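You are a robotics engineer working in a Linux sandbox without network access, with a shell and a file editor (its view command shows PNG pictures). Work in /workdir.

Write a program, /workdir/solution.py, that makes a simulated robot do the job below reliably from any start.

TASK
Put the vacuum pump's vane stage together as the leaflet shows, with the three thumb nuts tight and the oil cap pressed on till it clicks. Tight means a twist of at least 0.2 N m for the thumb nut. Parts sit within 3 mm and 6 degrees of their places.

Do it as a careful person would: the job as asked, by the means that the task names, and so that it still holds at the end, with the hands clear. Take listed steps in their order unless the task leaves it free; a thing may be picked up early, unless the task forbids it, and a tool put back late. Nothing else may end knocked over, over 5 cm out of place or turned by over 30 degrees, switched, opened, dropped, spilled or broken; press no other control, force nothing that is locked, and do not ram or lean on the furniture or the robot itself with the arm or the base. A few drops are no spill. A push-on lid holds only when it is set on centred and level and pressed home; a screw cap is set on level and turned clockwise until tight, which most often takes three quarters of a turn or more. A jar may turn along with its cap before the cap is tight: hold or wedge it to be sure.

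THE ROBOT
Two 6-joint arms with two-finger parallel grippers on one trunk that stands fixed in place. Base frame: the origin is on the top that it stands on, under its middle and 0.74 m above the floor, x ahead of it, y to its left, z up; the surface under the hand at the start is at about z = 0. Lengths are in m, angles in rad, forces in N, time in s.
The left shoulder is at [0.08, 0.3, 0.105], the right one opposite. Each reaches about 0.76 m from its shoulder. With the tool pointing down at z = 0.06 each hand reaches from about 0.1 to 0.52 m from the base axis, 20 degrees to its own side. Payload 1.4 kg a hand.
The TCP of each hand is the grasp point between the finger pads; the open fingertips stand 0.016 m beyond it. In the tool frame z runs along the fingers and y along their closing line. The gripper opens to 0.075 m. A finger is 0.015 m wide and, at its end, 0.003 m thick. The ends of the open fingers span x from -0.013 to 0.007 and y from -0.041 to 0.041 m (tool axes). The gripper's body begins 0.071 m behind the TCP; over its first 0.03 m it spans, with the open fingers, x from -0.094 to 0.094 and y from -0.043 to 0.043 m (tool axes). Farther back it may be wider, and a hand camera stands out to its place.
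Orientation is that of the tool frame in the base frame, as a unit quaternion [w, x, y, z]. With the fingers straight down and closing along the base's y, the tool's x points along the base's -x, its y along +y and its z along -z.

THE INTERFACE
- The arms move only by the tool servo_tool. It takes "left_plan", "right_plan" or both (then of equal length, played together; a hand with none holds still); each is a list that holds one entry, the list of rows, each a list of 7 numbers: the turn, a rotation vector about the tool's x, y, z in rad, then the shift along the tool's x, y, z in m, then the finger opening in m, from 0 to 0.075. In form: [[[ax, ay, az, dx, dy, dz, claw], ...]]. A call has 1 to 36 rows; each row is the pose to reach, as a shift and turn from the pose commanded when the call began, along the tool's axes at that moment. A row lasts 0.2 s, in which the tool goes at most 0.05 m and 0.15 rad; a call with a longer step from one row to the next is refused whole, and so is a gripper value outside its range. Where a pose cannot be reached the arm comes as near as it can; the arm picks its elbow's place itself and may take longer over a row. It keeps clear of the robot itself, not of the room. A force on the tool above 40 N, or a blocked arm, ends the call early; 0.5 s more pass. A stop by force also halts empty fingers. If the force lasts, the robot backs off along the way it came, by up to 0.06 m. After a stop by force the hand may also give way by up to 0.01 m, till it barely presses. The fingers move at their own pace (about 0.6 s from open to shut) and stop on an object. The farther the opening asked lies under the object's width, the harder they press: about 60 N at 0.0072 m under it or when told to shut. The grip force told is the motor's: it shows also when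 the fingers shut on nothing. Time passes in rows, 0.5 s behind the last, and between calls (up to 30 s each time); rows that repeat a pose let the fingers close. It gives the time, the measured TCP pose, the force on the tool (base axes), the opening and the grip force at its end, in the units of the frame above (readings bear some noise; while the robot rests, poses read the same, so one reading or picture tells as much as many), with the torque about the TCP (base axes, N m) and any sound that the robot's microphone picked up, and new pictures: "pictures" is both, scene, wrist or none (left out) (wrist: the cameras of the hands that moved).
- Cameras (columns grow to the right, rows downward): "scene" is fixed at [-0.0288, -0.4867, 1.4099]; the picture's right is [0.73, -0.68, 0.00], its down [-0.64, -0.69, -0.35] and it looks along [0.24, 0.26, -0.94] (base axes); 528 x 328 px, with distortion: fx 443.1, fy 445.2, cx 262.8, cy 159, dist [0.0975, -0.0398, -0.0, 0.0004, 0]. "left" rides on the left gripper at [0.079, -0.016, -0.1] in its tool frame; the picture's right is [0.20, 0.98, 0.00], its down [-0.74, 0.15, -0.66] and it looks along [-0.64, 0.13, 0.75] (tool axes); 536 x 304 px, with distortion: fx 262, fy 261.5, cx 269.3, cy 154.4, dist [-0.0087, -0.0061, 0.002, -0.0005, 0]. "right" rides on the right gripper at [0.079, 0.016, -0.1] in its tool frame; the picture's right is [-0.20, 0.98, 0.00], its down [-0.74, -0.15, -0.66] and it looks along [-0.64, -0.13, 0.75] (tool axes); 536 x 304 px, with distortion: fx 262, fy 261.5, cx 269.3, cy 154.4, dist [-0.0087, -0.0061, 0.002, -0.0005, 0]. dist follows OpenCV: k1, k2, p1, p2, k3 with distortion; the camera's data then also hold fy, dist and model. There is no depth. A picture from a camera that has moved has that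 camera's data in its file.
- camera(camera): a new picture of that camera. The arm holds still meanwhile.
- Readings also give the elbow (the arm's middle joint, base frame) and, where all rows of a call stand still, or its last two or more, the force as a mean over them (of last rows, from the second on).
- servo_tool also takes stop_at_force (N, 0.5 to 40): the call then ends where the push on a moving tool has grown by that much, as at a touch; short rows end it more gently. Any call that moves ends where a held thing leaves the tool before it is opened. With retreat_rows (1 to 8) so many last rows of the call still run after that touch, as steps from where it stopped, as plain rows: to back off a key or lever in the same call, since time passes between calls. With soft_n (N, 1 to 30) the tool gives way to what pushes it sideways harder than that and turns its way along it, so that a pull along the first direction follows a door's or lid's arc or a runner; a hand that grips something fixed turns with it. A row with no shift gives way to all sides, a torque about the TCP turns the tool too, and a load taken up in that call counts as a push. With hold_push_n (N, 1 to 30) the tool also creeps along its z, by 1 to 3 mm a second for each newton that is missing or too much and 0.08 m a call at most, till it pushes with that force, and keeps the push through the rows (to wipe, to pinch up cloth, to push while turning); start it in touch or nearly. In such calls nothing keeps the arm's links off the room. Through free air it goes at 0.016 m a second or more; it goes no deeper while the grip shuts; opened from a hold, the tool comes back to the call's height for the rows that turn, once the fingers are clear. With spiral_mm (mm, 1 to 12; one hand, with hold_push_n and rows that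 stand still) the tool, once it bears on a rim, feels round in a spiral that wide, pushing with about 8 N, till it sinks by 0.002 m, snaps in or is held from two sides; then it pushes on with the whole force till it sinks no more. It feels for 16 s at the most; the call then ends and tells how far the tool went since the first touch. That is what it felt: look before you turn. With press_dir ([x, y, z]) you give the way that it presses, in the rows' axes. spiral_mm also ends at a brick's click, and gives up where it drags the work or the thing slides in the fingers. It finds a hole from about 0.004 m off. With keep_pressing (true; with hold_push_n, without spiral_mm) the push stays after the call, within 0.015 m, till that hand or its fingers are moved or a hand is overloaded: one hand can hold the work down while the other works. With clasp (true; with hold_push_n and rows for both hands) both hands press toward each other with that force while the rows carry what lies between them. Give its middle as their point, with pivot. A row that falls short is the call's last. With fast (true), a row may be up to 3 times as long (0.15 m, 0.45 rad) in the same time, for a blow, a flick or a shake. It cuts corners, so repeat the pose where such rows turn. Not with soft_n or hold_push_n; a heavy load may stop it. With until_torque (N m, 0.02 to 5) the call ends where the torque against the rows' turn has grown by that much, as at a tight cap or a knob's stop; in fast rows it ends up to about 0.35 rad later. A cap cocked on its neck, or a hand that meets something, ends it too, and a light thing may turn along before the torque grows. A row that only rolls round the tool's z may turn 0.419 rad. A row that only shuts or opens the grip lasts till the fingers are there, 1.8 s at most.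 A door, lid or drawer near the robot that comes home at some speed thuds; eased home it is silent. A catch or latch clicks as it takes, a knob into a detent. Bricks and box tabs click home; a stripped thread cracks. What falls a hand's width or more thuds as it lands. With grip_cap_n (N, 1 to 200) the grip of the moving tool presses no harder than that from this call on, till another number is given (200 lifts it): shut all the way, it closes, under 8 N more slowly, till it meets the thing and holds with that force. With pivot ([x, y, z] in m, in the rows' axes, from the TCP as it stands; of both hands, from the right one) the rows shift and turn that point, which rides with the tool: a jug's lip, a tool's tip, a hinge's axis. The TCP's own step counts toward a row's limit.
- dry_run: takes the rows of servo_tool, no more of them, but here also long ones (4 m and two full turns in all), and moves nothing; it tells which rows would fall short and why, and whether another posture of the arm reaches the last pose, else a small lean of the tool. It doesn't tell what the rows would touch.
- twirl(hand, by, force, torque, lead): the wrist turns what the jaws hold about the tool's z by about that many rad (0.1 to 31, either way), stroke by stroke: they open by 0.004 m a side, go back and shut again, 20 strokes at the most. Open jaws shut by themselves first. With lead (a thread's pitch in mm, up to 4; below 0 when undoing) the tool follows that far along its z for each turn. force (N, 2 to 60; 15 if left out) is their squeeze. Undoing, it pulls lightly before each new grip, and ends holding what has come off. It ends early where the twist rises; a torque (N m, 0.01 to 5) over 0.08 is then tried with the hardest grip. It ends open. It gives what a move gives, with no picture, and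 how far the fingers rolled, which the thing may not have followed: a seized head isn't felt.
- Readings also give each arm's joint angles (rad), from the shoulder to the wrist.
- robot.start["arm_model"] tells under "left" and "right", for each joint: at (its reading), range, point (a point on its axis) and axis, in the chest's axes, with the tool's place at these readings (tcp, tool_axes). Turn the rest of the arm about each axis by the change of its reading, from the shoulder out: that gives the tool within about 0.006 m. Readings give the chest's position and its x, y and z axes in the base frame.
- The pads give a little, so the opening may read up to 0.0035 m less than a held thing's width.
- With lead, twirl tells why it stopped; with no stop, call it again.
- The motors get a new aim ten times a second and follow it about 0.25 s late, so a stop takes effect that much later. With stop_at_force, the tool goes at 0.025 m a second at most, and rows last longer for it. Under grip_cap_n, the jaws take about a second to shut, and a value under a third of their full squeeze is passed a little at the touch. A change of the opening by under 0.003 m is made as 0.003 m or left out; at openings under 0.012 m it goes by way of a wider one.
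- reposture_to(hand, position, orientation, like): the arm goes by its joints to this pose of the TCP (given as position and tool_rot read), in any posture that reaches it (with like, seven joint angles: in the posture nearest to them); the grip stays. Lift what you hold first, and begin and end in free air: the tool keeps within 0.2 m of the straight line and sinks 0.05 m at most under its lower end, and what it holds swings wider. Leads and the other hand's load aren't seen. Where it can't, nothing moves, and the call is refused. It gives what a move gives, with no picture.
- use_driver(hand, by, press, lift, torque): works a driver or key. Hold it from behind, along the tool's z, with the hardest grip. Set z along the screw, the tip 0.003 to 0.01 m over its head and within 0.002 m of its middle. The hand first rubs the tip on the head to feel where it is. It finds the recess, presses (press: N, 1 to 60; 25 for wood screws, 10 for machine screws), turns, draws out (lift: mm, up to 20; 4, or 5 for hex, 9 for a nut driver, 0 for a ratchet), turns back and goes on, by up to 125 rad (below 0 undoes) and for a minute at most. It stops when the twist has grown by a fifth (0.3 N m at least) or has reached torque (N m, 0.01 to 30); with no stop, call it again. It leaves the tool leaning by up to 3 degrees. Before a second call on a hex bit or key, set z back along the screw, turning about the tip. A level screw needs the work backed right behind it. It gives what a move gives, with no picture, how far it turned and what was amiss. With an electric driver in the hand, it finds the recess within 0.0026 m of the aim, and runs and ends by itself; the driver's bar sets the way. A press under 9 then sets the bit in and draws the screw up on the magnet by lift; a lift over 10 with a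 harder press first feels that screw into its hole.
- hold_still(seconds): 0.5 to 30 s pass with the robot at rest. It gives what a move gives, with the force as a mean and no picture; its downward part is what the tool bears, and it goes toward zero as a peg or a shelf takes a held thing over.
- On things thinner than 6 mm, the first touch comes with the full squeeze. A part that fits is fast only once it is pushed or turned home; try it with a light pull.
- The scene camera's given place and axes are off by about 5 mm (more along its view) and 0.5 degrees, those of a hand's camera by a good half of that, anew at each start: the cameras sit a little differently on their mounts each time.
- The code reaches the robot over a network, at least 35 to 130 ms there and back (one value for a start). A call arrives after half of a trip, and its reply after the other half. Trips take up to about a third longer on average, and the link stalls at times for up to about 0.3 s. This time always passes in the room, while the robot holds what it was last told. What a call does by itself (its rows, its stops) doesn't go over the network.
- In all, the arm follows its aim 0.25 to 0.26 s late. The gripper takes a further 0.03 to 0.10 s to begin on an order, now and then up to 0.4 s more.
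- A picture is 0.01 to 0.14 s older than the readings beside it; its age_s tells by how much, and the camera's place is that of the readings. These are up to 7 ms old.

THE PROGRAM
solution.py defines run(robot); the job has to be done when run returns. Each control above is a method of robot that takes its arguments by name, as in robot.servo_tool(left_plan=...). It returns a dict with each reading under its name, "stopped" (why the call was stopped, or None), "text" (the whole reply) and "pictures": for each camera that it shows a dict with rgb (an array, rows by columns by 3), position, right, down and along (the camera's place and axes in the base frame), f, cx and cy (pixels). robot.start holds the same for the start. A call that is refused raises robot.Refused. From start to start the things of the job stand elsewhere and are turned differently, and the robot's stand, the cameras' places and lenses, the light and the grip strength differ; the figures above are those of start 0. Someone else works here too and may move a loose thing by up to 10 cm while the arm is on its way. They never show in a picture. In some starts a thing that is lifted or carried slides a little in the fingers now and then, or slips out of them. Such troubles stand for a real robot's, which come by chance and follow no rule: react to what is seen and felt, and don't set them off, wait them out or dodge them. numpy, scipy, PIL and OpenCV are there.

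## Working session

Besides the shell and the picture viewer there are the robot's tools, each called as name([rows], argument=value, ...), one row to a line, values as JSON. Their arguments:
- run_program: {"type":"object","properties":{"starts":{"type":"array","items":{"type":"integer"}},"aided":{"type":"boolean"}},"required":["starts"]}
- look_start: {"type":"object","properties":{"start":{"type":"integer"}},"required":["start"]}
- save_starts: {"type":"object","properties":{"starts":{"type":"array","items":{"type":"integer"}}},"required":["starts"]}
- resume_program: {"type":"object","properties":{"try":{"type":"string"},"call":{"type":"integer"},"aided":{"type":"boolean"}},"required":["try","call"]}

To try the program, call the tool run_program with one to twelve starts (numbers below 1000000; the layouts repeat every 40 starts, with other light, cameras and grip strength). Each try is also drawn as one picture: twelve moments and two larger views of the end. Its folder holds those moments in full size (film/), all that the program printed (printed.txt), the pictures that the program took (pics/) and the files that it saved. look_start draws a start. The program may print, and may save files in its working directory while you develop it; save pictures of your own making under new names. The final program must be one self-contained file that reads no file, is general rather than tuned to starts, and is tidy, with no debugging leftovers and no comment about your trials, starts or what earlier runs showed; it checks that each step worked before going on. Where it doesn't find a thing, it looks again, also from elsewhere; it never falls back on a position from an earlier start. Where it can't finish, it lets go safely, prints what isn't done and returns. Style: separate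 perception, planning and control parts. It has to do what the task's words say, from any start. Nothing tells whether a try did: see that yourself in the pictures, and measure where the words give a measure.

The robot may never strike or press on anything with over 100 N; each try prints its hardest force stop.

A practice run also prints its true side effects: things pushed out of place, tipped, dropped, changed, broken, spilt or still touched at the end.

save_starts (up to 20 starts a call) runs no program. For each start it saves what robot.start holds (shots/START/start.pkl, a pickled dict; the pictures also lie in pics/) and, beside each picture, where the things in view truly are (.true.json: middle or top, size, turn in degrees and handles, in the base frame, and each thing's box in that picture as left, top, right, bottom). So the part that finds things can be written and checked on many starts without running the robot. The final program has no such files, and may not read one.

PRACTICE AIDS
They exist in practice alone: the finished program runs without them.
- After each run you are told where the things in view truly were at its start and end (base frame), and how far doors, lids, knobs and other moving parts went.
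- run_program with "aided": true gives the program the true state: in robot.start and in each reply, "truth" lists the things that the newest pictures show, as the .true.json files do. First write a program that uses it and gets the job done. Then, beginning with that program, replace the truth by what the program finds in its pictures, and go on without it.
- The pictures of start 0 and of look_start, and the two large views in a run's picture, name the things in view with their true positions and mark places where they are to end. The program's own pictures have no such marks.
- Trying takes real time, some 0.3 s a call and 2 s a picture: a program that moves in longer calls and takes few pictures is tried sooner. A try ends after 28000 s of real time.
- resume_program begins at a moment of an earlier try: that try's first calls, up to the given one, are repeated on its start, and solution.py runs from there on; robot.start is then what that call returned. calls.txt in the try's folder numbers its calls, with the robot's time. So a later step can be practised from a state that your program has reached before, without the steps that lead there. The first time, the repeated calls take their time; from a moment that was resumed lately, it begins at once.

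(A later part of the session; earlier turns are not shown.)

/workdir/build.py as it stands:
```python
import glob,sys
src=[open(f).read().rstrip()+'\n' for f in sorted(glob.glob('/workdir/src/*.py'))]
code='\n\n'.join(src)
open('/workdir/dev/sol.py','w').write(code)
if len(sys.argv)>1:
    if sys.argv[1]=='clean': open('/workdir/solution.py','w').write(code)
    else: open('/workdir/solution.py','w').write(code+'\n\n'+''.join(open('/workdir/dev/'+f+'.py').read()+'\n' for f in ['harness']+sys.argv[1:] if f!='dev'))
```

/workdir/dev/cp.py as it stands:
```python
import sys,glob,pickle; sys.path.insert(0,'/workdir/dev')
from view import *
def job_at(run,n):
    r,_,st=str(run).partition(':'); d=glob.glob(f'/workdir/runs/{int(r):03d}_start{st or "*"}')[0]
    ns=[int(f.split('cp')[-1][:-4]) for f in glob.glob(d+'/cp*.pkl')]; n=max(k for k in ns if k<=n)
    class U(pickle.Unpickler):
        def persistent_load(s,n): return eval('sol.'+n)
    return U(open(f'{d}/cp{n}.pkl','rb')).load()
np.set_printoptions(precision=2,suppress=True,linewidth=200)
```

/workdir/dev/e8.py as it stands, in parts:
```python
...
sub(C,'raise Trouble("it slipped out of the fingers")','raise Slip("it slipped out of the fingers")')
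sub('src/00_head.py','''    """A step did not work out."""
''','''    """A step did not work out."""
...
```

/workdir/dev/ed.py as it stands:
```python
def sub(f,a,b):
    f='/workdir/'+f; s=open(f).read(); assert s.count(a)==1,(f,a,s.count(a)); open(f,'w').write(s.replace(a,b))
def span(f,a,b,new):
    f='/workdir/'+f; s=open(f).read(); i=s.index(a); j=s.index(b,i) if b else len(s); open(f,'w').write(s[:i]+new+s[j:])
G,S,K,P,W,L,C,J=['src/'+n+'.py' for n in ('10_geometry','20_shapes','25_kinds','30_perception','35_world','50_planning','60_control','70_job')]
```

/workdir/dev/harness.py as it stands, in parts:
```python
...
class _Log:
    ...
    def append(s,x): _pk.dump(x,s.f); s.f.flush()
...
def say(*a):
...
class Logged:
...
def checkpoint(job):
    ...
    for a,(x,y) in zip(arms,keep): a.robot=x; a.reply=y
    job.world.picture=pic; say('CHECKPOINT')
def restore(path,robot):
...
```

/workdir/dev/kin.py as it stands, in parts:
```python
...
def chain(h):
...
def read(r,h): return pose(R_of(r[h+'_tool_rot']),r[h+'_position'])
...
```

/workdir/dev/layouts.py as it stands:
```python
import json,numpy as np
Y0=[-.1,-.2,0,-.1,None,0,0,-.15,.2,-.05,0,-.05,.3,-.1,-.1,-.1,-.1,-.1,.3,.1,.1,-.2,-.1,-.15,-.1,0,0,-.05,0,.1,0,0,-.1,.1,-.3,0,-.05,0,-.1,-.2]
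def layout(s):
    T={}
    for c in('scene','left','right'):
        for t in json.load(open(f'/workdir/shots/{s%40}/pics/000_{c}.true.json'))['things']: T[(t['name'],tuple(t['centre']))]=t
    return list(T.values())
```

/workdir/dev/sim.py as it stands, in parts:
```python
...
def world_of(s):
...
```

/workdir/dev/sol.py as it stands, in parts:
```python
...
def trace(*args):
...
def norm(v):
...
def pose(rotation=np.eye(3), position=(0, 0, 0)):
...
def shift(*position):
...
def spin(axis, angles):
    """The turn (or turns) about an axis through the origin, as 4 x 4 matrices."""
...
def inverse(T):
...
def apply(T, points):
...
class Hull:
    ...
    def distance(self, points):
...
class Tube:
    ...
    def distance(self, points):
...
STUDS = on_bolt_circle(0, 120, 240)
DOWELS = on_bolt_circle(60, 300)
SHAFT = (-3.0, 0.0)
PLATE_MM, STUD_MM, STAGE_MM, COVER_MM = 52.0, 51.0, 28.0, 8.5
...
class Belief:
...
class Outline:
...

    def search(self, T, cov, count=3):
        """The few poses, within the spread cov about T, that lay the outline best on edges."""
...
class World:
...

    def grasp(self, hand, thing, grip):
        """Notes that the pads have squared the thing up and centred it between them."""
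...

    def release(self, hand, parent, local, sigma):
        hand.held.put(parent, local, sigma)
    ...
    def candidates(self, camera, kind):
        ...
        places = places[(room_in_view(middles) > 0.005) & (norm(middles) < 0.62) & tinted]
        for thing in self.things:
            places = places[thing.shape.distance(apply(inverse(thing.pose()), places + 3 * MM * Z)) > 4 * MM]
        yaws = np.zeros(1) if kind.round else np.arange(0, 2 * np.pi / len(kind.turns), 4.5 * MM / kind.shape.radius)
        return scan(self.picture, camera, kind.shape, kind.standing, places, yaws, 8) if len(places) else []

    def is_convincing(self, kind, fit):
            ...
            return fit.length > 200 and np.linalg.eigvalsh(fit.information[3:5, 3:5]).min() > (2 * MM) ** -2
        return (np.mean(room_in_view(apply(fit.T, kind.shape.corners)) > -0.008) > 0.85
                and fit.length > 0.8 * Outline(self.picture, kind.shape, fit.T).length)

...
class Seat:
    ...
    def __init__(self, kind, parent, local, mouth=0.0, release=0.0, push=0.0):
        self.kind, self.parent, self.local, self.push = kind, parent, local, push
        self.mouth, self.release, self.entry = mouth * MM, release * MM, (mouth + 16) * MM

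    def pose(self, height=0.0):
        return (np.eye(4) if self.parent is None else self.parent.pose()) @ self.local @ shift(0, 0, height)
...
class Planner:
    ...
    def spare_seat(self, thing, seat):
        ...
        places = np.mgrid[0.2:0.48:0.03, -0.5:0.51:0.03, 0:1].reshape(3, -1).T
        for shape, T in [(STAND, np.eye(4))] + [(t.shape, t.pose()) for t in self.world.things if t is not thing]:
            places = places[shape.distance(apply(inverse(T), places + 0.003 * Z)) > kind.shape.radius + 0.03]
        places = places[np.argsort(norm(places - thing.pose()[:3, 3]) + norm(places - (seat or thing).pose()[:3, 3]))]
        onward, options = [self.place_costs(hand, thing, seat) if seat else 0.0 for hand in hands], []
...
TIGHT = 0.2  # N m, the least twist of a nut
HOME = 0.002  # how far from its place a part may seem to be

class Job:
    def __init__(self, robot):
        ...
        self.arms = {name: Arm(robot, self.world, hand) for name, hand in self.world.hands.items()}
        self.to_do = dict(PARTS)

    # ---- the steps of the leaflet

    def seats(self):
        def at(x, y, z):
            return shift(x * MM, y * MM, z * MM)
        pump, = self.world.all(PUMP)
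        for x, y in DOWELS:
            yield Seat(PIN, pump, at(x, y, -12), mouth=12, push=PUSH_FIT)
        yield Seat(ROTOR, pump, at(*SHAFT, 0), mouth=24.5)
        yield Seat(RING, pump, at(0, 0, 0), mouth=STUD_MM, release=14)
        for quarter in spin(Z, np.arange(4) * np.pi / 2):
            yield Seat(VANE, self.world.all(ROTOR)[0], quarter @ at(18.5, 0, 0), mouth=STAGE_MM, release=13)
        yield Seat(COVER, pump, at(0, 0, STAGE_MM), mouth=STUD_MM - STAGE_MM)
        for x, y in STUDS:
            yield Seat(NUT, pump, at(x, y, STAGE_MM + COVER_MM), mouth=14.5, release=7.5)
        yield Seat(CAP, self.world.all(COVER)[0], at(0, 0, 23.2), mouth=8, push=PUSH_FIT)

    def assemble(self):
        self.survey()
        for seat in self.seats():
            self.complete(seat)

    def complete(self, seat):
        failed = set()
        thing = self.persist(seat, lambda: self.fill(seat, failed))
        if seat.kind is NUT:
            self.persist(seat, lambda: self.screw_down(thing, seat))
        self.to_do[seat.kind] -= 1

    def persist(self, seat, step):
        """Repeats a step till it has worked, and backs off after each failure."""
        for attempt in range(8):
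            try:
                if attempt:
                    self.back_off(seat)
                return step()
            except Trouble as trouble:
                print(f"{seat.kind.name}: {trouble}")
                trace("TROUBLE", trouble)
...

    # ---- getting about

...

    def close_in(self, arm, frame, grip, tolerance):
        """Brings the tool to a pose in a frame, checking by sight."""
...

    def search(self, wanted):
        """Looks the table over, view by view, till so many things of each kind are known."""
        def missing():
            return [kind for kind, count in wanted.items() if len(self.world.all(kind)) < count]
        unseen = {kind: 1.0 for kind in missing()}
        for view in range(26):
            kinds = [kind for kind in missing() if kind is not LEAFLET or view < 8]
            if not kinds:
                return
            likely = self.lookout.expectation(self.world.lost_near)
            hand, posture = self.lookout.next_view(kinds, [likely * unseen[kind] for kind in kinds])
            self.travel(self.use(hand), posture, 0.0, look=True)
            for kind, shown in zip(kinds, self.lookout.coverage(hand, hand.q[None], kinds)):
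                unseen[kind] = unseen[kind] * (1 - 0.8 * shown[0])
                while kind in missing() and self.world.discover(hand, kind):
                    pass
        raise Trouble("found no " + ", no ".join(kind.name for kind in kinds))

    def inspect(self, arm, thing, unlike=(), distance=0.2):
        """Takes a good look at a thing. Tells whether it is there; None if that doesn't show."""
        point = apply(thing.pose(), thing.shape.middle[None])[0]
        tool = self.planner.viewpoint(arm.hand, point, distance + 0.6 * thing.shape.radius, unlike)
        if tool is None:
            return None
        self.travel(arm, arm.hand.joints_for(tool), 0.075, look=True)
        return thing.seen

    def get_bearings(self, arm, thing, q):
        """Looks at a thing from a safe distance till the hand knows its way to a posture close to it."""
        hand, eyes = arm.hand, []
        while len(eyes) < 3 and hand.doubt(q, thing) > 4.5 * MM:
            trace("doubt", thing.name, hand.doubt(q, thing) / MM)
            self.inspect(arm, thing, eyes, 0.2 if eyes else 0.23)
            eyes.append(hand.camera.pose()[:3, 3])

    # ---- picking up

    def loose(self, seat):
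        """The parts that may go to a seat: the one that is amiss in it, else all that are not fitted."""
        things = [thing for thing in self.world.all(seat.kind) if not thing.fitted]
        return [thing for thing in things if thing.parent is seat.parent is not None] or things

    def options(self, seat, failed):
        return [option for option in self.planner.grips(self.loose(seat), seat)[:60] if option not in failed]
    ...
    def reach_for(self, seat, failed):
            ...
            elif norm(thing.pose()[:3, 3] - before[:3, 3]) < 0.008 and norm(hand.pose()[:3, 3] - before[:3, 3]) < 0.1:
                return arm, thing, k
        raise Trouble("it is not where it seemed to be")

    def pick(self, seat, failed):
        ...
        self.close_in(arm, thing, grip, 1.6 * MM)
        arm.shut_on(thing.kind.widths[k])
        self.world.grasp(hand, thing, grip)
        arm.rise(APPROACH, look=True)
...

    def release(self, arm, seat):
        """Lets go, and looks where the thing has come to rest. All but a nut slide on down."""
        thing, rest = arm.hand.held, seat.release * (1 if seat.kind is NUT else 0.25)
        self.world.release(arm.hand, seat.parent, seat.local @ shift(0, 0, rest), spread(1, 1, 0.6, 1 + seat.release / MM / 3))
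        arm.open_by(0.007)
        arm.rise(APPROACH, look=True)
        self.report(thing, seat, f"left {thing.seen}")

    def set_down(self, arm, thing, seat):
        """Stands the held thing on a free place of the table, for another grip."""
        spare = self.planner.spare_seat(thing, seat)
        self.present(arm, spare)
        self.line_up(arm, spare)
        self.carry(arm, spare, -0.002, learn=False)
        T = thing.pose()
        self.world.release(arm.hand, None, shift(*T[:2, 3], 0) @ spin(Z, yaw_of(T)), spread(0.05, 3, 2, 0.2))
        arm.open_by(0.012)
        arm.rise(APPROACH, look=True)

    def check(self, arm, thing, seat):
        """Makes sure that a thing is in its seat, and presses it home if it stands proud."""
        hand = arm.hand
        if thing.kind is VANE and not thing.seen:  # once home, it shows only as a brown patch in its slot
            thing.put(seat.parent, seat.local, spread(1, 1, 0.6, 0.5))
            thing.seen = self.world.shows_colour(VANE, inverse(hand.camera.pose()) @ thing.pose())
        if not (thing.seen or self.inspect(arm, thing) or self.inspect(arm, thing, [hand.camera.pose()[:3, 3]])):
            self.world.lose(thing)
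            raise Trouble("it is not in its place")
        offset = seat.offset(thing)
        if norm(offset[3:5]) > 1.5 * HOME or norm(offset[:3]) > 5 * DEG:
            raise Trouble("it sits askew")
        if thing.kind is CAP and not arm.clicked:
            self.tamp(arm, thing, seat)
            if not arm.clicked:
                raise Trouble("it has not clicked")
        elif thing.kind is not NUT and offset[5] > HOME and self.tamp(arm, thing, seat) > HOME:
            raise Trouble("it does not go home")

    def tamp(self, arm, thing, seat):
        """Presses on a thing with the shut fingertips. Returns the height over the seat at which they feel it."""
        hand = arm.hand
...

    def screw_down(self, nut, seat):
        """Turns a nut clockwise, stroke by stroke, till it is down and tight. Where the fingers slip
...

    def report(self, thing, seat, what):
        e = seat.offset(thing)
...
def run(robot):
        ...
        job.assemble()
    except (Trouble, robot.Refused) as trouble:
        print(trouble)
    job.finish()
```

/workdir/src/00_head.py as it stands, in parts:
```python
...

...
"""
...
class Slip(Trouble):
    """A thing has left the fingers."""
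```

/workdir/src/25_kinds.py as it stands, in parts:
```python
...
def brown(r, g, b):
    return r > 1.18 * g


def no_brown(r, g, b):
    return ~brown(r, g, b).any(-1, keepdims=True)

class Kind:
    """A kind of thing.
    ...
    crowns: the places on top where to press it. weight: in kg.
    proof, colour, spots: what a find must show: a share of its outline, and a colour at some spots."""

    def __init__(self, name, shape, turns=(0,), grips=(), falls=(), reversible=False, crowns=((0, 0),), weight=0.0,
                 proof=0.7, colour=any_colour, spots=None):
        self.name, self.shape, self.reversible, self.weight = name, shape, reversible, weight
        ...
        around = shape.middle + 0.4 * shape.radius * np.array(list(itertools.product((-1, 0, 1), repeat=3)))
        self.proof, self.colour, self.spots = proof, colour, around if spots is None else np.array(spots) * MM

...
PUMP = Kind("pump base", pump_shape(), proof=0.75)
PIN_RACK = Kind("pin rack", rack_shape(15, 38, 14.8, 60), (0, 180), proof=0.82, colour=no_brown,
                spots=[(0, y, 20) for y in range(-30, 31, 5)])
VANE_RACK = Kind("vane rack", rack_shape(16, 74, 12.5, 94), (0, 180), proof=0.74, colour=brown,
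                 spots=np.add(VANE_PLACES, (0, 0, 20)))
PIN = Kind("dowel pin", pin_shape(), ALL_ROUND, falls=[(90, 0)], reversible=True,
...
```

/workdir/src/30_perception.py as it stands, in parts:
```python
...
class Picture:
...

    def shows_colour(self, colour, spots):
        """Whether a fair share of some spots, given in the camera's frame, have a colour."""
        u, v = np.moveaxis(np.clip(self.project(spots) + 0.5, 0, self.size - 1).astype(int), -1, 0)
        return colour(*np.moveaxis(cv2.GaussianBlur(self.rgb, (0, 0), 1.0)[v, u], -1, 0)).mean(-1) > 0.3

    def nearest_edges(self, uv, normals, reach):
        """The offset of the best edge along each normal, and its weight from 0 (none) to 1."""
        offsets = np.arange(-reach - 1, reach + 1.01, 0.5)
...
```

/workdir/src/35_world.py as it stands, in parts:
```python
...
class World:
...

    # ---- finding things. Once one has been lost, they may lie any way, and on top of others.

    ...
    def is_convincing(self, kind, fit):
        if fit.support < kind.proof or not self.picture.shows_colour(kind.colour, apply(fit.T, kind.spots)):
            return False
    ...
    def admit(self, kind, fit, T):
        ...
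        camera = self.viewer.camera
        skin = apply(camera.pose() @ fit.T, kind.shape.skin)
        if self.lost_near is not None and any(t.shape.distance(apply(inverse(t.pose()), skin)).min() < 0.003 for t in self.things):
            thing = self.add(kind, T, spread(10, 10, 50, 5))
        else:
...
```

```bash
cd /workdir/dev; cat > e9.py <<'E'
from ed import *
sub('src/00_head.py','''    """A thing has left the fingers."""
''','''    """A thing has left the fingers."""


class Impasse(Exception):
    """The job cannot be finished."""
''')
sub(L,'''        self.mouth, self.release, self.entry = mouth * MM, release * MM, (mouth + 16) * MM
''','''        self.mouth, self.release, self.entry = mouth * MM, release * MM, (mouth + 16) * MM
        self.thing, self.done = None, False
''')
span(J,'        self.to_do = dict(PARTS)','    # ---- getting about','''        self.to_do = dict(PARTS)

    # ---- the steps of the leaflet

    def seats(self):
        """The seats in their order. The first two nuts come up again, to be tried once the third is down."""
        def at(x, y, z):
            return shift(x * MM, y * MM, z * MM)
        pump, = self.world.all(PUMP)
        for x, y in DOWELS:
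            yield Seat(PIN, pump, at(x, y, -12), mouth=12, push=PUSH_FIT)
        yield Seat(ROTOR, pump, at(*SHAFT, 0), mouth=24.5)
        yield Seat(RING, pump, at(0, 0, 0), mouth=STUD_MM, release=14)
        for quarter in spin(Z, np.arange(4) * np.pi / 2):
            yield Seat(VANE, self.world.all(ROTOR)[0], quarter @ at(18.5, 0, 0), mouth=STAGE_MM, release=15)
        yield Seat(COVER, pump, at(0, 0, STAGE_MM), mouth=STUD_MM - STAGE_MM)
        nuts = [Seat(NUT, pump, at(x, y, STAGE_MM + COVER_MM), mouth=14.5, release=7.5) for x, y in STUDS]
        yield from nuts + nuts[:2]
        yield Seat(CAP, self.world.all(COVER)[0], at(0, 0, 23.2), mouth=8, push=PUSH_FIT)

    def assemble(self):
        self.persist("table", self.survey)
        for seat in self.seats():
            self.complete(seat)

    def complete(self, seat):
        def step():
            if not seat.done:
                self.fill(seat, failed)
            if seat.kind is NUT:
                self.screw_down(seat)
        failed = set()
        self.persist(seat.kind.name, step, seat)
        self.to_do[seat.kind] -= not seat.done
        seat.done = True

    def persist(self, name, step, seat=None):
        """Repeats a step till it has worked, and backs off after each failure."""
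        for attempt in range(12):
            try:
                if attempt:
                    self.back_off(seat)
                return step()
            except Trouble as trouble:
                print(f"{name}: {trouble}")
                trace("TROUBLE", trouble)
        raise Impasse(f"{name}: giving up")

    def fill(self, seat, failed):
        """Brings a part home in its seat, by way of free places on the table if one grip won't do. A part
        that an earlier attempt has left in the seat is checked once more before it is taken out."""
        if seat.thing in self.world.things:
            with contextlib.suppress(Trouble):
                seat.thing.seen = None
                return self.check(self.arm_near(seat.thing.middle()), seat)
        self.search(PARTS)
        for _ in range(3):
            if not self.options(seat, failed):
                spare = self.planner.spare_seat(self.loose(seat)[0], seat)
                spare.thing, seat.thing = self.loose(seat)[0], None
                self.set_down(self.pick(spare, failed), spare)
                failed.clear()
        arm = self.pick(seat, failed)
        self.present(arm, seat)
        seat.thing = arm.hand.held
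        with contextlib.suppress(Slip):  # so near to the seat, it may well have fallen in
            self.insert(arm, seat)
        self.release(arm, seat)
        self.check(arm, seat)

    def back_off(self, seat):
        """Gets the hands clear of the work, and puts down what they hold."""
        for arm in self.arms.values():
            if not is_parked(arm.hand):
                if arm.hand.held is None and arm.is_gripping():
                    arm.open_by(0.007)
                for _ in range(2):
                    with contextlib.suppress(Trouble):
                        arm.rise(APPROACH, learn=False)
                if arm.hand.held is not None:
                    self.set_down(arm, self.planner.spare_seat(arm.hand.held, seat))

    def finish(self):
        """Lets go, takes both hands away, and tells what is left undone."""
        for arm in self.arms.values():
            with contextlib.suppress(Trouble):
                if arm.hand.held is not None:
                    self.back_off(None)
                if not is_parked(arm.hand):
                    self.travel(arm, PARKED)
        undone = ", ".join(f"{count} x {kind.name}" for kind, count in self.to_do.items() if count)
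        print(f"Not done: {undone}." if undone else "The vane stage is together, the nuts are tight and the cap is on.")

''')
sub(J,'''    def close_in(self''','''    def arm_near(self, point):
        return self.use(min(self.world.hands.values(), key=lambda hand: norm(point - hand.chain.base) + 0.1 * is_parked(hand)))

    def close_in(self''')
span(J,'    def search(self','    def get_bearings','''    def search(self, wanted):
        """Looks the table over, view by view, till so many things of each kind are known. How a lost
        thing lies is told only by a close look."""
        def missing():
            return [kind for kind, count in wanted.items() if len(self.world.all(kind)) < count]
        unseen, lost_near = {kind: 1.0 for kind in missing()}, self.world.lost_near
        if missing() and lost_near is not None:
            self.look_around(missing())
        for view in range(36):
            kinds = [kind for kind in missing() if kind is not LEAFLET or view < 8]
            if not kinds:
                return
            likely = self.lookout.expectation(lost_near)
            hand, posture = self.lookout.next_view(kinds, [likely * unseen[kind] for kind in kinds])
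            self.travel(self.use(hand), posture, 0.0, look=True)
            for kind, shown in zip(kinds, self.lookout.coverage(hand, hand.q[None], kinds)):
                unseen[kind] = unseen[kind] * (1 - 0.8 * shown[0])
                while kind in missing() and (thing := self.world.discover(kind)):
                    if lost_near is not None:
                        self.world.lose(thing)
                        self.look_around([kind])
                        break
        raise Impasse("found no " + ", no ".join(kind.name for kind in kinds))

    def look_around(self, kinds):
        """Looks from several sides at the place where a thing was lost, till one of the kinds shows."""
        point, eyes = self.world.lost_near, []
        arm = self.arm_near(point)
        while len(eyes) < 4 and self.look_at(arm, point, 0.25, eyes, 0.0) and not any(map(self.world.discover, kinds)):
            eyes.append(arm.hand.camera.pose()[:3, 3])

    def look_at(self, arm, point, distance, unlike, opening):
        """Takes a picture of a point from another side than some earlier ones, if the arm can."""
        tool = self.planner.viewpoint(arm.hand, point, distance, unlike)
        if tool is not None:
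            self.travel(arm, arm.hand.joints_for(tool), opening, look=True)
        return tool is not None

    def inspect(self, arm, thing, unlike=(), distance=0.2):
        """Takes a good look at a thing, and tells whether it shows."""
        return self.look_at(arm, thing.middle(), distance + 0.6 * thing.shape.radius, unlike, 0.075) and thing.seen

''')
span(J,'    def loose(self','    def options','''    def loose(self, seat):
        """The parts that may go to a seat: the one that is meant for it, else all that are in none."""
        return [seat.thing] if seat.thing in self.world.things else [t for t in self.world.all(seat.kind) if not t.fitted]

''')
sub(J,'''        arm.shut_on(thing.kind.widths[k])
''','''        floor = thing.shape.lowest(thing.pose())
        if thing.middle()[2] - floor < 0.005:  # the fingertips have to go right down beside a flat thing
            arm.rise(floor - apply(hand.pose(), FINGER_TIP)[:, 2].min() - 0.5 * MM, learn=False)
        arm.shut_on(thing.kind.widths[k])
        thing.fitted, seat.thing = False, None
''')
sub(J,'''        return arm, thing

''','''        return arm

''')
span(J,'    def release(self','    def tamp','''    def release(self, arm, seat):
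        """Lets go, and looks where the thing has come to rest. All but a nut slide on down."""
        thing, rest = seat.thing, seat.release * (1 if seat.kind is NUT else 0.25)
        self.world.release(arm.hand, thing, seat.parent, seat.local @ shift(0, 0, rest), spread(1, 1, 0.6, 1 + seat.release / MM / 3))
        thing.fitted = True
        arm.open_by(0.007)
        arm.rise(APPROACH, look=True)
        self.report(thing, seat, f"left {thing.seen}")

    def set_down(self, arm, spare):
        """Leaves the held thing in a free place of the table."""
        thing = arm.hand.held
        self.present(arm, spare)
        self.line_up(arm, spare)
        _, _, yaw, x, y, _ = self.carry(arm, spare, -0.002, learn=False)
        self.world.release(arm.hand, thing, None, shift(x, y, 0) @ spare.pose(), spread(0.05, 3 + abs(yaw) / DEG, 2, 0.2))
        arm.open_by(0.012)
        arm.rise(APPROACH, look=True)

    def check(self, arm, seat):
        """Makes sure that a thing is in its seat, and presses it home if it stands proud."""
        thing, eyes = seat.thing, []
        while not self.shows_in_seat(thing, seat):
            if len(eyes) == 2:
                self.world.lose(thing)
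                raise Trouble("it is not in its place")
            self.inspect(arm, thing, eyes)
            eyes.append(arm.hand.camera.pose()[:3, 3])
        offset = seat.offset(thing)
        if norm(offset[3:5]) > 1.5 * HOME or norm(offset[:3]) > 5 * DEG:
            raise Trouble("it sits askew")
        if thing.kind is CAP and not arm.clicked:
            self.tamp(arm, thing, seat)
            if not arm.clicked:
                raise Trouble("it has not clicked")
        elif thing.kind is not NUT and offset[5] > HOME and self.tamp(arm, thing, seat) > HOME + 1.5 * MM:
            raise Trouble("it does not go home")

    def shows_in_seat(self, thing, seat):
        """Whether the newest picture shows it. Of a vane that is home, only a brown patch in the slot shows."""
        if thing.kind is not VANE or thing.seen and seat.offset(thing)[5] > 0.007:
            return thing.seen
        thing.put(seat.parent, seat.local, spread(1, 1, 0.6, 0.5))
        return self.world.shows_colour(thing, VANE.crowns + np.outer([-4, 0, 4], X) * MM)

''')
span(J,'    def screw_down','    def report','''    def screw_down(self, seat):
        """Turns a nut clockwise, stroke by stroke, till it is down and withstands twice the least twist,
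        or till the fingers have slid round it for more than a turn under one and a half times that."""
        nut, slid = seat.thing, 0.0
        hand, grips = self.planner.stroke(nut, seat)
        arm, sweep, free_turn = self.use(hand), len(grips) * NUT_STEP, 0.0 if seat.done else THREAD
        self.get_bearings(arm, seat.parent, hand.joints_for(seat.pose() @ grips[0]))
        self.travel(arm, hand.joints_for(seat.pose(APPROACH) @ grips[0]), NUT_OPENING, look=True)
        for turned in np.arange(0, free_turn + 6 * np.pi, sweep):
            self.close_in(arm, seat, grips[0], 2.5 * MM)
            arm.shut_on(NUT.widths[0])
            path = np.r_[[hand.q], hand.joints_for(seat.pose() @ grips[1:])]
            withstood = arm.wring(path, 2.1 * TIGHT, briskly=turned < free_turn)
            slid += sweep * (withstood > 1.5 * TIGHT)
            arm.rest(NUT_OPENING, rows=3)
            self.world.belief.loosen(nut.slot, spread(0, 0, 0, 0.7))
            arm.follow(np.r_[[hand.q], path[norm(path - hand.q).argmin():0:-1], [hand.joints_for(seat.pose() @ grips[0])]], look=True)
            if self.report(nut, seat, f"stroke {withstood:.2f}")[5] < HOME and (withstood >= 2.1 * TIGHT or slid > 3 * np.pi):
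                arm.rise(APPROACH)
                return
        raise Trouble("it does not come tight")

''')
sub(J,'HOME = 0.002','THREAD = 6.8 * 2 * np.pi  # the most that a nut turns before it is down\nHOME = 0.002')
sub(J,'except (Trouble, robot.Refused) as trouble:\n        print(trouble)','except (Impasse, robot.Refused) as reason:\n        print(reason)')
sub(W,'''    # ---- finding things. Once''','''    def shows_colour(self, thing, spots):
        """Whether the newest picture has the colour of a thing at some spots of it."""
        spots = apply(inverse(self.viewer.camera.pose()) @ thing.pose(), spots)
        return self.picture.shows(self.picture.project(spots)).all() and self.picture.shows_colour(thing.kind.colour, spots)

    # ---- finding things. Once''')
E
python e9.py; cat > full.py <<'E'
def dev_run(robot,resume=None,first=None,stop=None):
    robot=Logged(robot)
    job=restore(resume,robot) if resume else Job(robot); W[0]=job.world
    try:
        if not resume: job.log=[]; job.persist('table',job.survey); checkpoint(job)
        if first: first(job)
        for k,seat in enumerate(job.seats()):
            if k<len(job.log): seat.__dict__.update(job.log[k].__dict__); continue
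            if stop and stop(job,seat): break
            job.complete(seat); job.log.append(seat); say('DONE',seat.kind.name);  checkpoint(job)
    except Exception: say(_tb.format_exc()); print(_tb.format_exc()[-150:])
    try:
        job.finish()
        if 'truth' in robot.start: robot.camera(camera='scene')
    except Exception: say(_tb.format_exc()); print(_tb.format_exc()[-150:])
run=dev_run
E
cd ..; python build.py; python -m pyflakes dev/sol.py 2>&1 | head
```

```text
python3.13: No module named pyflakes
```

```bash
cd /workdir/dev; cat > e10.py <<'E'
from ed import *
sub(J,'''        if seat.thing in self.world.things:
            with contextlib''','''        if seat.thing in self.world.things and seat.thing.fitted:
            with contextlib''')
sub(J,'''                spare.thing, seat.thing = self.loose(seat)[0], None
                self.set_down(self.pick(spare, failed), spare)
''','''                spare.thing = self.loose(seat)[0]
                self.set_down(self.pick(spare, set()), spare)
''')
sub(J,'thing.fitted, seat.thing = False, None','thing.fitted = False')
E
python e10.py; cd ..; python build.py; cat > tmp/det3.py <<'E'
import sys,time; sys.path.insert(0,'/workdir/dev')
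from cp import *
def tr(what,*a):
    if what=='found': print('   ',N,*a)
sol.trace=tr
for run in sys.argv[1:]:
    LOG,EV=load(run); del EV
    class R: start=LOG[0][2]
    job=Job(R); w=job.world; t=time.time(); print(run)
    for N,(name,k,r) in enumerate(LOG[1:40],1):
        if name=='dry_run' or isinstance(r,str): continue
        h=k.get('hand') or ('left' if 'left_plan' in k else 'right')
        job.arms[h].take(r)
        if r.get('pictures') and N>4:
            for kind,c in ON_THE_TABLE.items():
                while len(w.all(kind))<c and w.discover(kind): pass
            if all(len(w.all(kind))>=c for kind,c in ON_THE_TABLE.items()): break
    print(' missing',[k.name for k,c in ON_THE_TABLE.items() if len(w.all(k))<c],N,round(time.time()-t)); del LOG
E
python tmp/det3.py 26:34; python tmp/det3.py 26:1 26:3 26:7 26:8 26:12 26:14 26:23 26:27 26:39 | grep -e missing -e 26: | paste - -
```

```text
26:34
    6 leaflet 0.97 220 [ 573.7 -431.1  132.5] [-0. -0.  1.] 6
    6 pin rack 0.93 186 [378.9   2.9   7.4] [-0.  0.  1.] 0
    6 rotor 0.9 284 [ 103.2 -168.2   14. ] [0. 0. 1.] 10
    8 stator ring 0.82 730 [ 343.1 -106.6   14. ] [ 0. -0.  1.] 152
    8 thumb nut 0.91 68 [ 144.8 -285.5   11. ] [ 0. -0.  1.] 0
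    10 pump base 0.84 896 [ 299.4 -309.4   51.4] [ 0. -0.  1.] -2
    10 thumb nut 0.87 108 [ 195.  -345.1   11. ] [ 0. -0.  1.] 0
    10 oil cap 0.78 92 [ 431.4 -267.     8. ] [-0.  0.  1.] 0
    14 end cover 0.78 548 [ 340.4 -493.3   15.5] [ 0. -0.  1.] 100
    17 thumb nut 0.89 140 [  52.1 -483.3   11. ] [0. 0. 1.] 0
 missing ['vane rack'] 39 25
26:1	 missing [] 24 21
26:3	 missing [] 20 20
26:7	 missing [] 26 23
26:8	 missing [] 23 23
26:12	 missing [] 14 13
26:14	 missing [] 17 20
26:23	 missing [] 12 14
26:27	 missing [] 20 23
26:39	 missing [] 15 14
```

```bash
cd /workdir; cat >> tmp/det3.py <<'E'
E
cat > tmp/b3.py <<'E'
import sys; sys.path.insert(0,'/workdir/dev')
from cp import *
old=World.is_convincing
def conv(self,kind,fit):
    ok=old(self,kind,fit)
    if kind is VANE_RACK:
        T=self.viewer.camera.pose()@fit.T
        if norm(T[:2,3]-[.23,-.54])<.05:
            uv=self.picture.project(apply(fit.T,kind.spots)); u,v=(uv+.5).astype(int).T
            im=cv2.GaussianBlur(self.picture.rgb,(0,0),1.); ra=im[...,0]/im[...,1]
            print(ok,round(fit.support,2),ra[v,u],cv2.dilate(ra,np.ones((5,5)))[v,u],im[v,u][0])
    return ok
World.is_convincing=conv
sys.argv=['','26:34']; exec(open('/workdir/tmp/det3.py').read().replace("what=='found'","0"))
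E
python tmp/b3.py
```

```text
26:34
False 0.91 [1.26 1.15 1.11 1.15] [1.36 1.33 1.29 1.27] [162.05 128.66 104.52]
False 0.9 [1.15 1.06 1.07 1.21] [1.26 1.23 1.22 1.26] [170.92 149.14 133.9 ]
False 0.89 [1.17 1.12 1.09 1.17] [1.28 1.24 1.22 1.21] [175.61 149.84 132.6 ]
 missing ['vane rack'] 39 25
```

```bash
cd /workdir; cat > tmp/col2.py <<'E'
import sys; sys.path.insert(0,'/workdir/dev')
from cp import *
import glob
for d in sorted(glob.glob('/workdir/runs/026_start*')):
    LOG,EV=load('26:'+d.split('start')[-1]); out=[]
    for e in EV:
        if e['ev']!='sight' or e['support']<.7 or e['name']!='pin rack' or e['n']>120: continue
        pic=Picture(picof(LOG,e['n'])[0],48); P=apply(e['fit'],np.array([(x,y,14.8) for x in(-9,9) for y in (-30,-10,10,30)])*MM)
        if (room_in_view(P)<0).any(): continue
        u,v=(pic.project(P)+.5).astype(int).T; c=np.median(pic.rgb[v,u],0); b=np.median(pic.rgb[-20:,200:336].reshape(-1,3),0); b=pic.rgb[-20:,200:336].reshape(-1,3).mean(0)
        out.append([c[0]/c[1],b[0]/b[1],c[1]/c[2],b[1]/b[2],b[1]])
    if out: print(d[-7:],len(out),np.mean(out,0),np.std(out,0))
    del LOG,EV
E
python tmp/col2.py
```

```text
_start1 5 [ 1.    0.97  1.02  1.02 76.78] [ 0.    0.02  0.01  0.02 26.19]
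start12 5 [ 1.06  1.08  1.06  1.11 44.09] [ 0.    0.    0.    0.03 16.48]
start14 7 [ 1.03  0.98  1.03  1.09 26.7 ] [0.03 0.03 0.02 0.03 2.06]
start23 6 [ 1.01  1.01  1.02  1.06 48.57] [ 0.01  0.02  0.01  0.02 12.15]
start27 5 [ 0.99  0.97  1.04  1.15 21.75] [0.   0.01 0.   0.   1.74]
_start3 4 [ 1.01  1.    1.03  1.06 56.36] [ 0.    0.02  0.    0.04 29.17]
start34 6 [  1.     0.99   1.02   1.02 102.63] [0.01 0.01 0.01 0.01 8.25]
start39 6 [ 1.02  1.04  1.03  1.07 52.95] [ 0.01  0.    0.01  0.02 18.49]
_start7 8 [ 1.02  0.99  1.02  1.05 31.56] [ 0.01  0.03  0.01  0.03 16.29]
_start8 6 [ 1.02  1.    1.03  1.04 47.78] [ 0.    0.01  0.    0.01 11.94]
```

```bash
cd /workdir/dev; cat > e10.py <<'E'
from ed import *
span(P,'    def shows_colour','    def nearest_edges','''    def shows_colour(self, colour, spots):
        """Whether a fair share of some spots, given in the camera's frame, have a colour close by."""
        mask = colour(*cv2.split(cv2.GaussianBlur(self.rgb, (0, 0), 1.0))).astype(np.uint8)
        u, v = np.moveaxis(np.clip(self.project(spots) + 0.5, 0, self.size - 1).astype(int), -1, 0)
        return cv2.dilate(mask, np.ones((5, 5)))[v, u].mean(-1) > 0.4

''')
span(K,'def no_brown','class Kind','')
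sub(K,'r > 1.18 * g\n','r > 1.16 * g\n')
sub(K,'''proof, colour, spots: what a find must show: a share of its outline, and a colour at some spots."""''','''proof, colour, spots: what a find must show: a share of its outline, and a colour at some spots
    (or not that colour, if it is plain)."""''')
sub(K,'colour=any_colour, spots=None):','colour=any_colour, spots=None, plain=False):')
sub(K,'''self.proof, self.colour, self.spots = proof, colour, around if spots is None else np.array(spots) * MM''','''self.proof, self.colour, self.plain = proof, colour, plain
        self.spots = around if spots is None else np.array(spots) * MM''')
sub(K,'''colour=no_brown,
                spots=[(0, y, 20) for y in range(-30, 31, 5)])''','''colour=brown,
                spots=[(0, -19, 20), (0, 19, 20)], plain=True)''')
sub(W,'or not self.picture.shows_colour(kind.colour, apply(fit.T, kind.spots)):','or self.picture.shows_colour(kind.colour, apply(fit.T, kind.spots)) == kind.plain:')
E
python e10.py; cd ..; python build.py; python tmp/det3.py 26:34 26:1 26:3 26:7 26:8 26:12 26:14 26:23 26:27 26:39 | grep -e missing -e 26: -e rack | cut -c1-60 | paste - - - -
cat > tmp/det4.py <<'E'
import sys,time; sys.path.insert(0,'/workdir/dev')
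from cp import *
import glob
def tr(what,*a):
    if what=='found': print('   ',N,*a)
sol.trace=tr
for run in sys.argv[1:]:
    LOG,EV=load(run); del EV
    f=open(glob.glob('/workdir/runs/026_start'+run.split(':')[1]+'/trace.txt')[0]).read().splitlines()
    n1=[int(l[1:l.index(']')]) for l in f if 'TROUBLE it slipped' in l][-1]
    job=job_at(run,n1); w=job.world; n0=max(int(l[1:l.index(']')]) for l in f if 'CHECKPOINT' in l and int(l[1:l.index(']')])<=n1)
    w.picked_from={}; print(run,n0,n1)
    for N in range(n0+1,n1+30):
        name,k,r=LOG[N]
        if name=='dry_run' or isinstance(r,str): continue
        h=k.get('hand') or ('left' if 'left_plan' in k else 'right')
        if N==n1:
            tcp=w.hands[h].pose()[:3,3]; w.lose(min([t for t in w.all(NUT) if not t.fitted],key=lambda t:norm(t.middle()-tcp)))
        try: job.arms[h].take(r)
        except Trouble: pass
        if r.get('pictures') and N>n1:
            t0=time.time(); t=w.discover(NUT); print(N,round(time.time()-t0,1),[(x['centre'],x['tilt']) for x in r.get('truth',[]) if 'nut' in x['name'] and x['tilt']>20])
            if t: w.things.remove(t)
E
python tmp/det4.py 26:1 26:39 | cut -c1-150
```

```text
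26:34	    6 pin rack 0.93 186 [378.9   2.9   7.4] [-0.  0.  1.] 0	    14 vane rack 0.91 308 [ 221.6 -546.1    6.2] [-0.  0.  1	 missing [] 17 16
26:1	    6 pin rack 0.96 198 [377.1 108.1   7.4] [-0. -0.  1.] -1	    16 vane rack 0.89 310 [ 211.6 -441.8    6.2] [-0.  0.  1	 missing [] 24 16
26:3	    6 pin rack 0.96 206 [377.  203.    7.4] [-0. -0.  1.] -1	    20 vane rack 0.92 308 [ 225.2 -341.9    6.2] [-0.  0.  1	 missing [] 20 15
26:7	    12 pin rack 0.95 168 [408.9 140.1   7.4] [-0. -0.  1.] -	    26 vane rack 0.9 324 [ 227.2 -389.8    6.2] [-0.  0.  1.	 missing [] 26 19
26:8	    8 vane rack 0.91 288 [223.3 -38.7   6.3] [0. 0. 1.] -179	    16 pin rack 0.97 198 [373.6 511.8   7.4] [-0. -0.  1.] -	 missing [] 23 18
26:12	    8 vane rack 0.9 312 [227.2  55.4   6.2] [ 0. -0.  1.] -1	    8 pin rack 0.96 218 [382.6 606.5   7.4] [-0. -0.  1.] 17	 missing [] 14 11
26:14	    8 pin rack 0.95 214 [373.1 206.4   7.4] [-0.  0.  1.] -1	    17 vane rack 0.93 318 [ 234.3 -338.2    6.3] [-0.  0.  1	 missing [] 17 15
26:23	    8 pin rack 0.94 176 [360.4 163.3   7.4] [-0. -0.  1.] 0	    12 vane rack 0.91 300 [ 212.7 -389.4    6.3] [-0.  0.  1	 missing [] 12 11
26:27	    10 pin rack 0.93 220 [385.  260.6   7.4] [-0. -0.  1.] 1	    20 vane rack 0.93 322 [ 228.4 -290.6    6.2] [0. 0. 1.] 	 missing [] 20 17
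26:39	    8 pin rack 0.96 182 [366.8 114.2   7.4] [-0. -0.  1.] 0	    12 vane rack 0.89 308 [ 213.6 -441.9    6.3] [-0.  0.  1	 missing [] 15 12
26:1 1051 1057Traceback (most recent call last):
  File "/workdir/tmp/det4.py", line 19, in <module>
    try: job.arms[h].take(r)
         ~~~~~~~~~~~~~~~~^^^
  File "/workdir/dev/sol.py", line 1482, in take
    if reply is not self.robot.start and self.name in (reply.get("pictures") or {}):
                    ^^^^^^^^^^^^^^^^
AttributeError: 'NoneType' object has no attribute 'start'
```

```bash
cd /workdir; sed -i 's/    w.picked_from={}; print/    w.picked_from={}; w.viewer=None\n    for a in job.arms.values(): a.robot=type("R",(),dict(start=None))\n    print/' tmp/det4.py; python tmp/det4.py 26:1 26:39 | cut -c1-150
```

```text
26:1 1051 1057
    1061 thumb nut 0.86 108 [ 202.5 -109.1   13. ] [ 0.91 -0.42 -0.  ] 65
1061 0.5 [([0.216, -0.106, 0.013], 90)]
    1063 thumb nut 0.85 120 [ 202.7 -109.1   13. ] [ 0.91 -0.42  0.  ] 65
1063 0.5 [([0.216, -0.106, 0.013], 90)]
    1064 thumb nut 0.88 94 [ 203.2 -108.8   13. ] [ 0.91 -0.42 -0.  ] 65
1064 0.5 [([0.216, -0.106, 0.013], 90)]
    1066 thumb nut 0.81 102 [ 202.3 -108.9   13. ] [ 0.9  -0.43  0.  ] 65
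1066 0.5 [([0.216, -0.106, 0.013], 90)]
    1068 thumb nut 0.87 98 [ 201.6 -108.4   13. ] [ 0.9  -0.43 -0.  ] 65
1068 0.6 [([0.216, -0.106, 0.013], 90)]
1070 0.2 [([0.216, -0.106, 0.013], 90)]
    1072 thumb nut 0.9 110 [ 202.3 -108.9   13. ] [ 0.92 -0.4  -0.  ] 66
1072 0.5 [([0.216, -0.106, 0.013], 90)]
1074 0.4 [([0.216, -0.106, 0.013], 90)]
1076 0.5 [([0.216, -0.106, 0.013], 90)]
1080 0.2 [([0.216, -0.106, 0.013], 90)]
1082 0.4 [([0.216, -0.106, 0.013], 90)]
1084 0.3 [([0.216, -0.106, 0.013], 90)]
26:39 148 154
158 0.5 [([0.34, -0.518, 0.013], 90)]
    160 thumb nut 0.71 160 [ 296.4 -229.5  111.3] [0.01 0.02 1.  ] 0
160 0.4 [([0.34, -0.518, 0.013], 90)]
161 0.4 [([0.34, -0.518, 0.013], 90)]
    162 thumb nut 0.79 86 [ 312.2 -536.4   12. ] [-0.72 -0.59  0.37] -51
162 0.5 [([0.34, -0.518, 0.013], 90)]
164 0.5 [([0.34, -0.518, 0.013], 90)]
166 0.2 [([0.34, -0.518, 0.013], 90)]
    168 thumb nut 0.84 100 [ 313.4 -535.    13. ] [-0.8 -0.6  0. ] -53
168 0.6 [([0.34, -0.518, 0.013], 90)]
170 0.4 [([0.34, -0.518, 0.013], 90)]
174 0.2 [([0.34, -0.518, 0.013], 90)]
176 0.5 [([0.34, -0.518, 0.013], 90)]
178 0.2 [([0.34, -0.518, 0.013], 90)]
    182 thumb nut 0.75 116 [ 323.3 -519.9   13. ] [-0.77 -0.63  0.  ] -51
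182 0.4 [([0.34, -0.518, 0.013], 90)]
```

```bash
cd /workdir/dev; cat > e10.py <<'E'
from ed import *
sub(W,'''    def grasp(self''','''    def distance(self, points, but=None):
        """How far each point is from the nearest known thing."""
        return np.min([np.ones(len(points))] + [thing.shape.distance(apply(inverse(thing.pose()), points))
                                                for thing in self.things if thing is not but], axis=0)

    def grasp(self''')
sub(W,'''        for thing in self.things:
            places = places[thing.shape.distance(apply(inverse(thing.pose()), places + 3 * MM * Z)) > 2 * MM]
        return places
''','''        return places[self.distance(places + 3 * MM * Z) > 2 * MM]
''')
sub(W,'''        return (np.mean(room_in_view(apply(fit.T, kind.shape.corners)) > -0.008) > 0.85
''','''        T = self.viewer.camera.pose() @ fit.T
        middle = apply(T, kind.shape.middle[None])
        return (self.distance(middle)[0] > (middle[0, 2] - kind.shape.lowest(T)) / 4
                and np.mean(room_in_view(apply(fit.T, kind.shape.corners)) > -0.008) > 0.85
''')
sub(W,'''        skin = apply(camera.pose() @ fit.T, kind.shape.skin)
        if self.lost_near is not None and any(t.shape.distance(apply(inverse(t.pose()), skin)).min() < 0.003 for t in self.things):
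''','''        if self.lost_near is not None and self.distance(apply(camera.pose() @ fit.T, kind.shape.skin)).min() < 0.003:
''')
sub(L,'''        for shape, T in [(STAND, np.eye(4))] + [(t.shape, t.pose()) for t in self.world.things if t is not thing]:
            places = places[shape.distance(apply(inverse(T), places + 0.003 * Z)) > thing.shape.radius + 0.03]
''','''        room = np.minimum(STAND.distance(places + 0.003 * Z), self.world.distance(places + 0.003 * Z, but=thing))
        places = places[room > thing.shape.radius + 0.03]
''')
E
python e10.py; cd ..; python build.py; cat > tmp/feas2.py <<'E'
import sys,time; sys.path.insert(0,'/workdir/dev')
from sim import *
import sol
rng=np.random.default_rng(int(sys.argv[1]))
class R: pass
def job_of(s):
    w=world_of(s); w.add(LEAFLET,w.leaflet,np.zeros(6))
    j=Job.__new__(Job); j.world=w; j.planner=Planner(w); return j
def carry(j,seat,opt):
    thing,hand,k=opt; P=j.planner; grip=thing.kind.grips[k]; w=thing.kind.widths[k]
    hand.q=P.route(hand,hand.joints_for(shift(0,0,APPROACH)@thing.pose()@grip),w+.016)[-1]
    a=round(np.arcsin(-(thing.pose()@grip)[2,0])/DEG)
    thing.put(hand,inverse(grip),np.zeros(6)); hand.held=thing; hand.gap=w
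    turn=P.best_turn(hand,seat); assert turn is not None
    seat.local=seat.local@turn
    hand.q=P.route(hand,hand.joints_for(seat.pose(seat.entry)@grip),w)[-1]
    hand.held=None; thing.put(seat.parent,seat.local,np.zeros(6)); hand.q=PARKED.copy()
    return f"{hand.name[0]}{a}>{round(np.arcsin(-(thing.pose()@grip)[2,0])/DEG)}"
for trial in range(int(sys.argv[2])):
    s=rng.integers(40); j=job_of(s); w=j.world
    if any(len(w.all(k))<n for k,n in PARTS.items()): continue
    target=rng.choice([0,1,4,5,6,7,9,10,11,14,14]) if len(sys.argv)<4 else int(sys.argv[3])
    for n,seat in enumerate(j.seats()):
        if n in (12,13): continue
        thing=j.loose(seat)[0]
        if n<target: thing.put(seat.parent,seat.local,np.zeros(6)); thing.fitted=True; continue
        kind=thing.kind; r=rng.integers(1,len(kind.rests)) if rng.random()<.4 else 1
        while True:
            T=shift(*(thing.middle()[:2]+rng.normal(0,.04,2)),0)@spin(Z,rng.choice(kind.yaws(kind.rests[r])))@kind.rests[r]
            sk=apply(T,kind.shape.skin)
            if min(w.distance(sk,but=thing).min(),STAND.distance(sk).min())>.001: break
        thing.put(None,T,np.zeros(6)); seat.thing=thing; t0=time.time(); out=[]
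        room=w.distance(sk,but=thing).min()
        try:
            for _ in range(3):
                if not j.options(seat,set()):
                    sp=j.planner.spare_seat(thing,seat); sp.thing=thing; out.append(carry(j,sp,j.options(sp,set())[0])+('L' if abs(sp.local[2,2])<.5 else 'S'))
                else: break
            out.append(carry(j,seat,j.options(seat,set())[0]))
        except Exception as e: out.append('FAIL '+repr(e))
        print(s,n,kind.name,r,(T[:2,3]/MM).round(),round(room/MM),*out,round(time.time()-t0),flush=True); break
E
export OMP_NUM_THREADS=1; (python tmp/feas2.py 1 30 > tmp/o1.txt 2>&1 & python tmp/feas2.py 2 30 > tmp/o2.txt 2>&1; wait); cat tmp/o1.txt tmp/o2.txt | sort -k3,3 -s
```

```text
12 1 dowel pin 1 [444. 683.] 22 l50>-40 0
20 0 dowel pin 1 [437. 306.] 42 l45>-45 0
39 1 dowel pin 1 [347.  57.] 15 l20>20L r50>-40 4
18 1 dowel pin 1 [316. 659.] 48 l-30>60 0
23 0 dowel pin 1 [359. 111.] 8 l50>-40 0
29 14 oil cap 1 [443. 102.] 47 FAIL Trouble('there is no way to grip it') 4
18 14 oil cap 1 [492. 531.] 88 l-40>-40L l-40>50 4
8 14 oil cap 2 [272. 567.] 82 l50>-40L l-40>50 4
30 14 oil cap 1 [148. -87.] 68 r0>90 0
4 14 oil cap 1 [492. 363.] 56 l0>0L l-40>50 4
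19 14 oil cap 1 [318. -71.] 60 r0>90 1
15 14 oil cap 1 [446. -64.] 50 l-40>50 1
18 11 thumb nut 1 [75. 96.] 115 l-40>50 0
8 10 thumb nut 1 [343. -46.] 88 r0>90 1
23 9 thumb nut 2 [ 118. -214.] 83 l-17>50 0
25 11 thumb nut 1 [ 429. -240.] 84 r-40>50 0
12 9 thumb nut 1 [335. 185.] 21 r-38>50S l10>10 4
36 11 thumb nut 1 [ 332. -197.] 56 r-40>50 0
19 10 thumb nut 1 [174. -62.] 16 l20>-70 1
32 11 thumb nut 3 [ 319. -434.] 60 r50>-40L r-40>50 4
23 10 thumb nut 1 [ 127. -307.] 77 r-38>50 0
38 11 thumb nut 1 [ 394. -166.] 22 l-38>50 1
19 9 thumb nut 1 [395.  45.] 5 l-10>-10L l-40>50 4
20 9 thumb nut 3 [ 158. -188.] 43 l50>-38L l-40>50 4
0 9 thumb nut 3 [ 491. -228.] 35 r50>-40L r-40>50 4
11 10 thumb nut 1 [ 429. -114.] 57 r-38>50 1
38 9 thumb nut 1 [ 430. -270.] 60 r-40>50 0
2 11 thumb nut 1 [ 312. -157.] 55 r-40>50 0
2 9 thumb nut 2 [111. -58.] 63 l22>-45 0
30 9 thumb nut 1 [334.  95.] 3 l-40>50 0
18 7 vane 1 [204. 124.] 3 FAIL Trouble('there is no way to grip it') 1
6 5 vane 1 [ 315. -317.] 12 r-10>80 0
18 6 vane 1 [181.  65.] 25 r45>-45S l10>10 2
32 4 vane 1 [ 269. -397.] 9 r-10>-10L r50>-40 2
32 5 vane 1 [ 193. -334.] 14 FAIL Trouble('there is no way to grip it') 1
12 7 vane 2 [199. 125.] 15 r-20>70 0
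5 6 vane 1 [ 276. -219.] 4 r-10>-10L r-30>60 2
33 4 vane 1 [ 139. -137.] 69 r-20>70 0
2 5 vane 2 [ 206. -240.] 5 FAIL Trouble('there is no way to grip it') 1
13 5 vane 1 [ 178. -428.] 36 r-30>60 1
8 6 vane 1 [278.  34.] 19 r45>-45S l20>20 2
23 7 vane 1 [ 289. -338.] 17 r20>20L l45>-45 2
14 6 vane 1 [ 197. -370.] 9 FAIL Trouble('there is no way to grip it') 1
18 7 vane 2 [227. 172.] 3 FAIL Trouble('there is no way to grip it') 1
```

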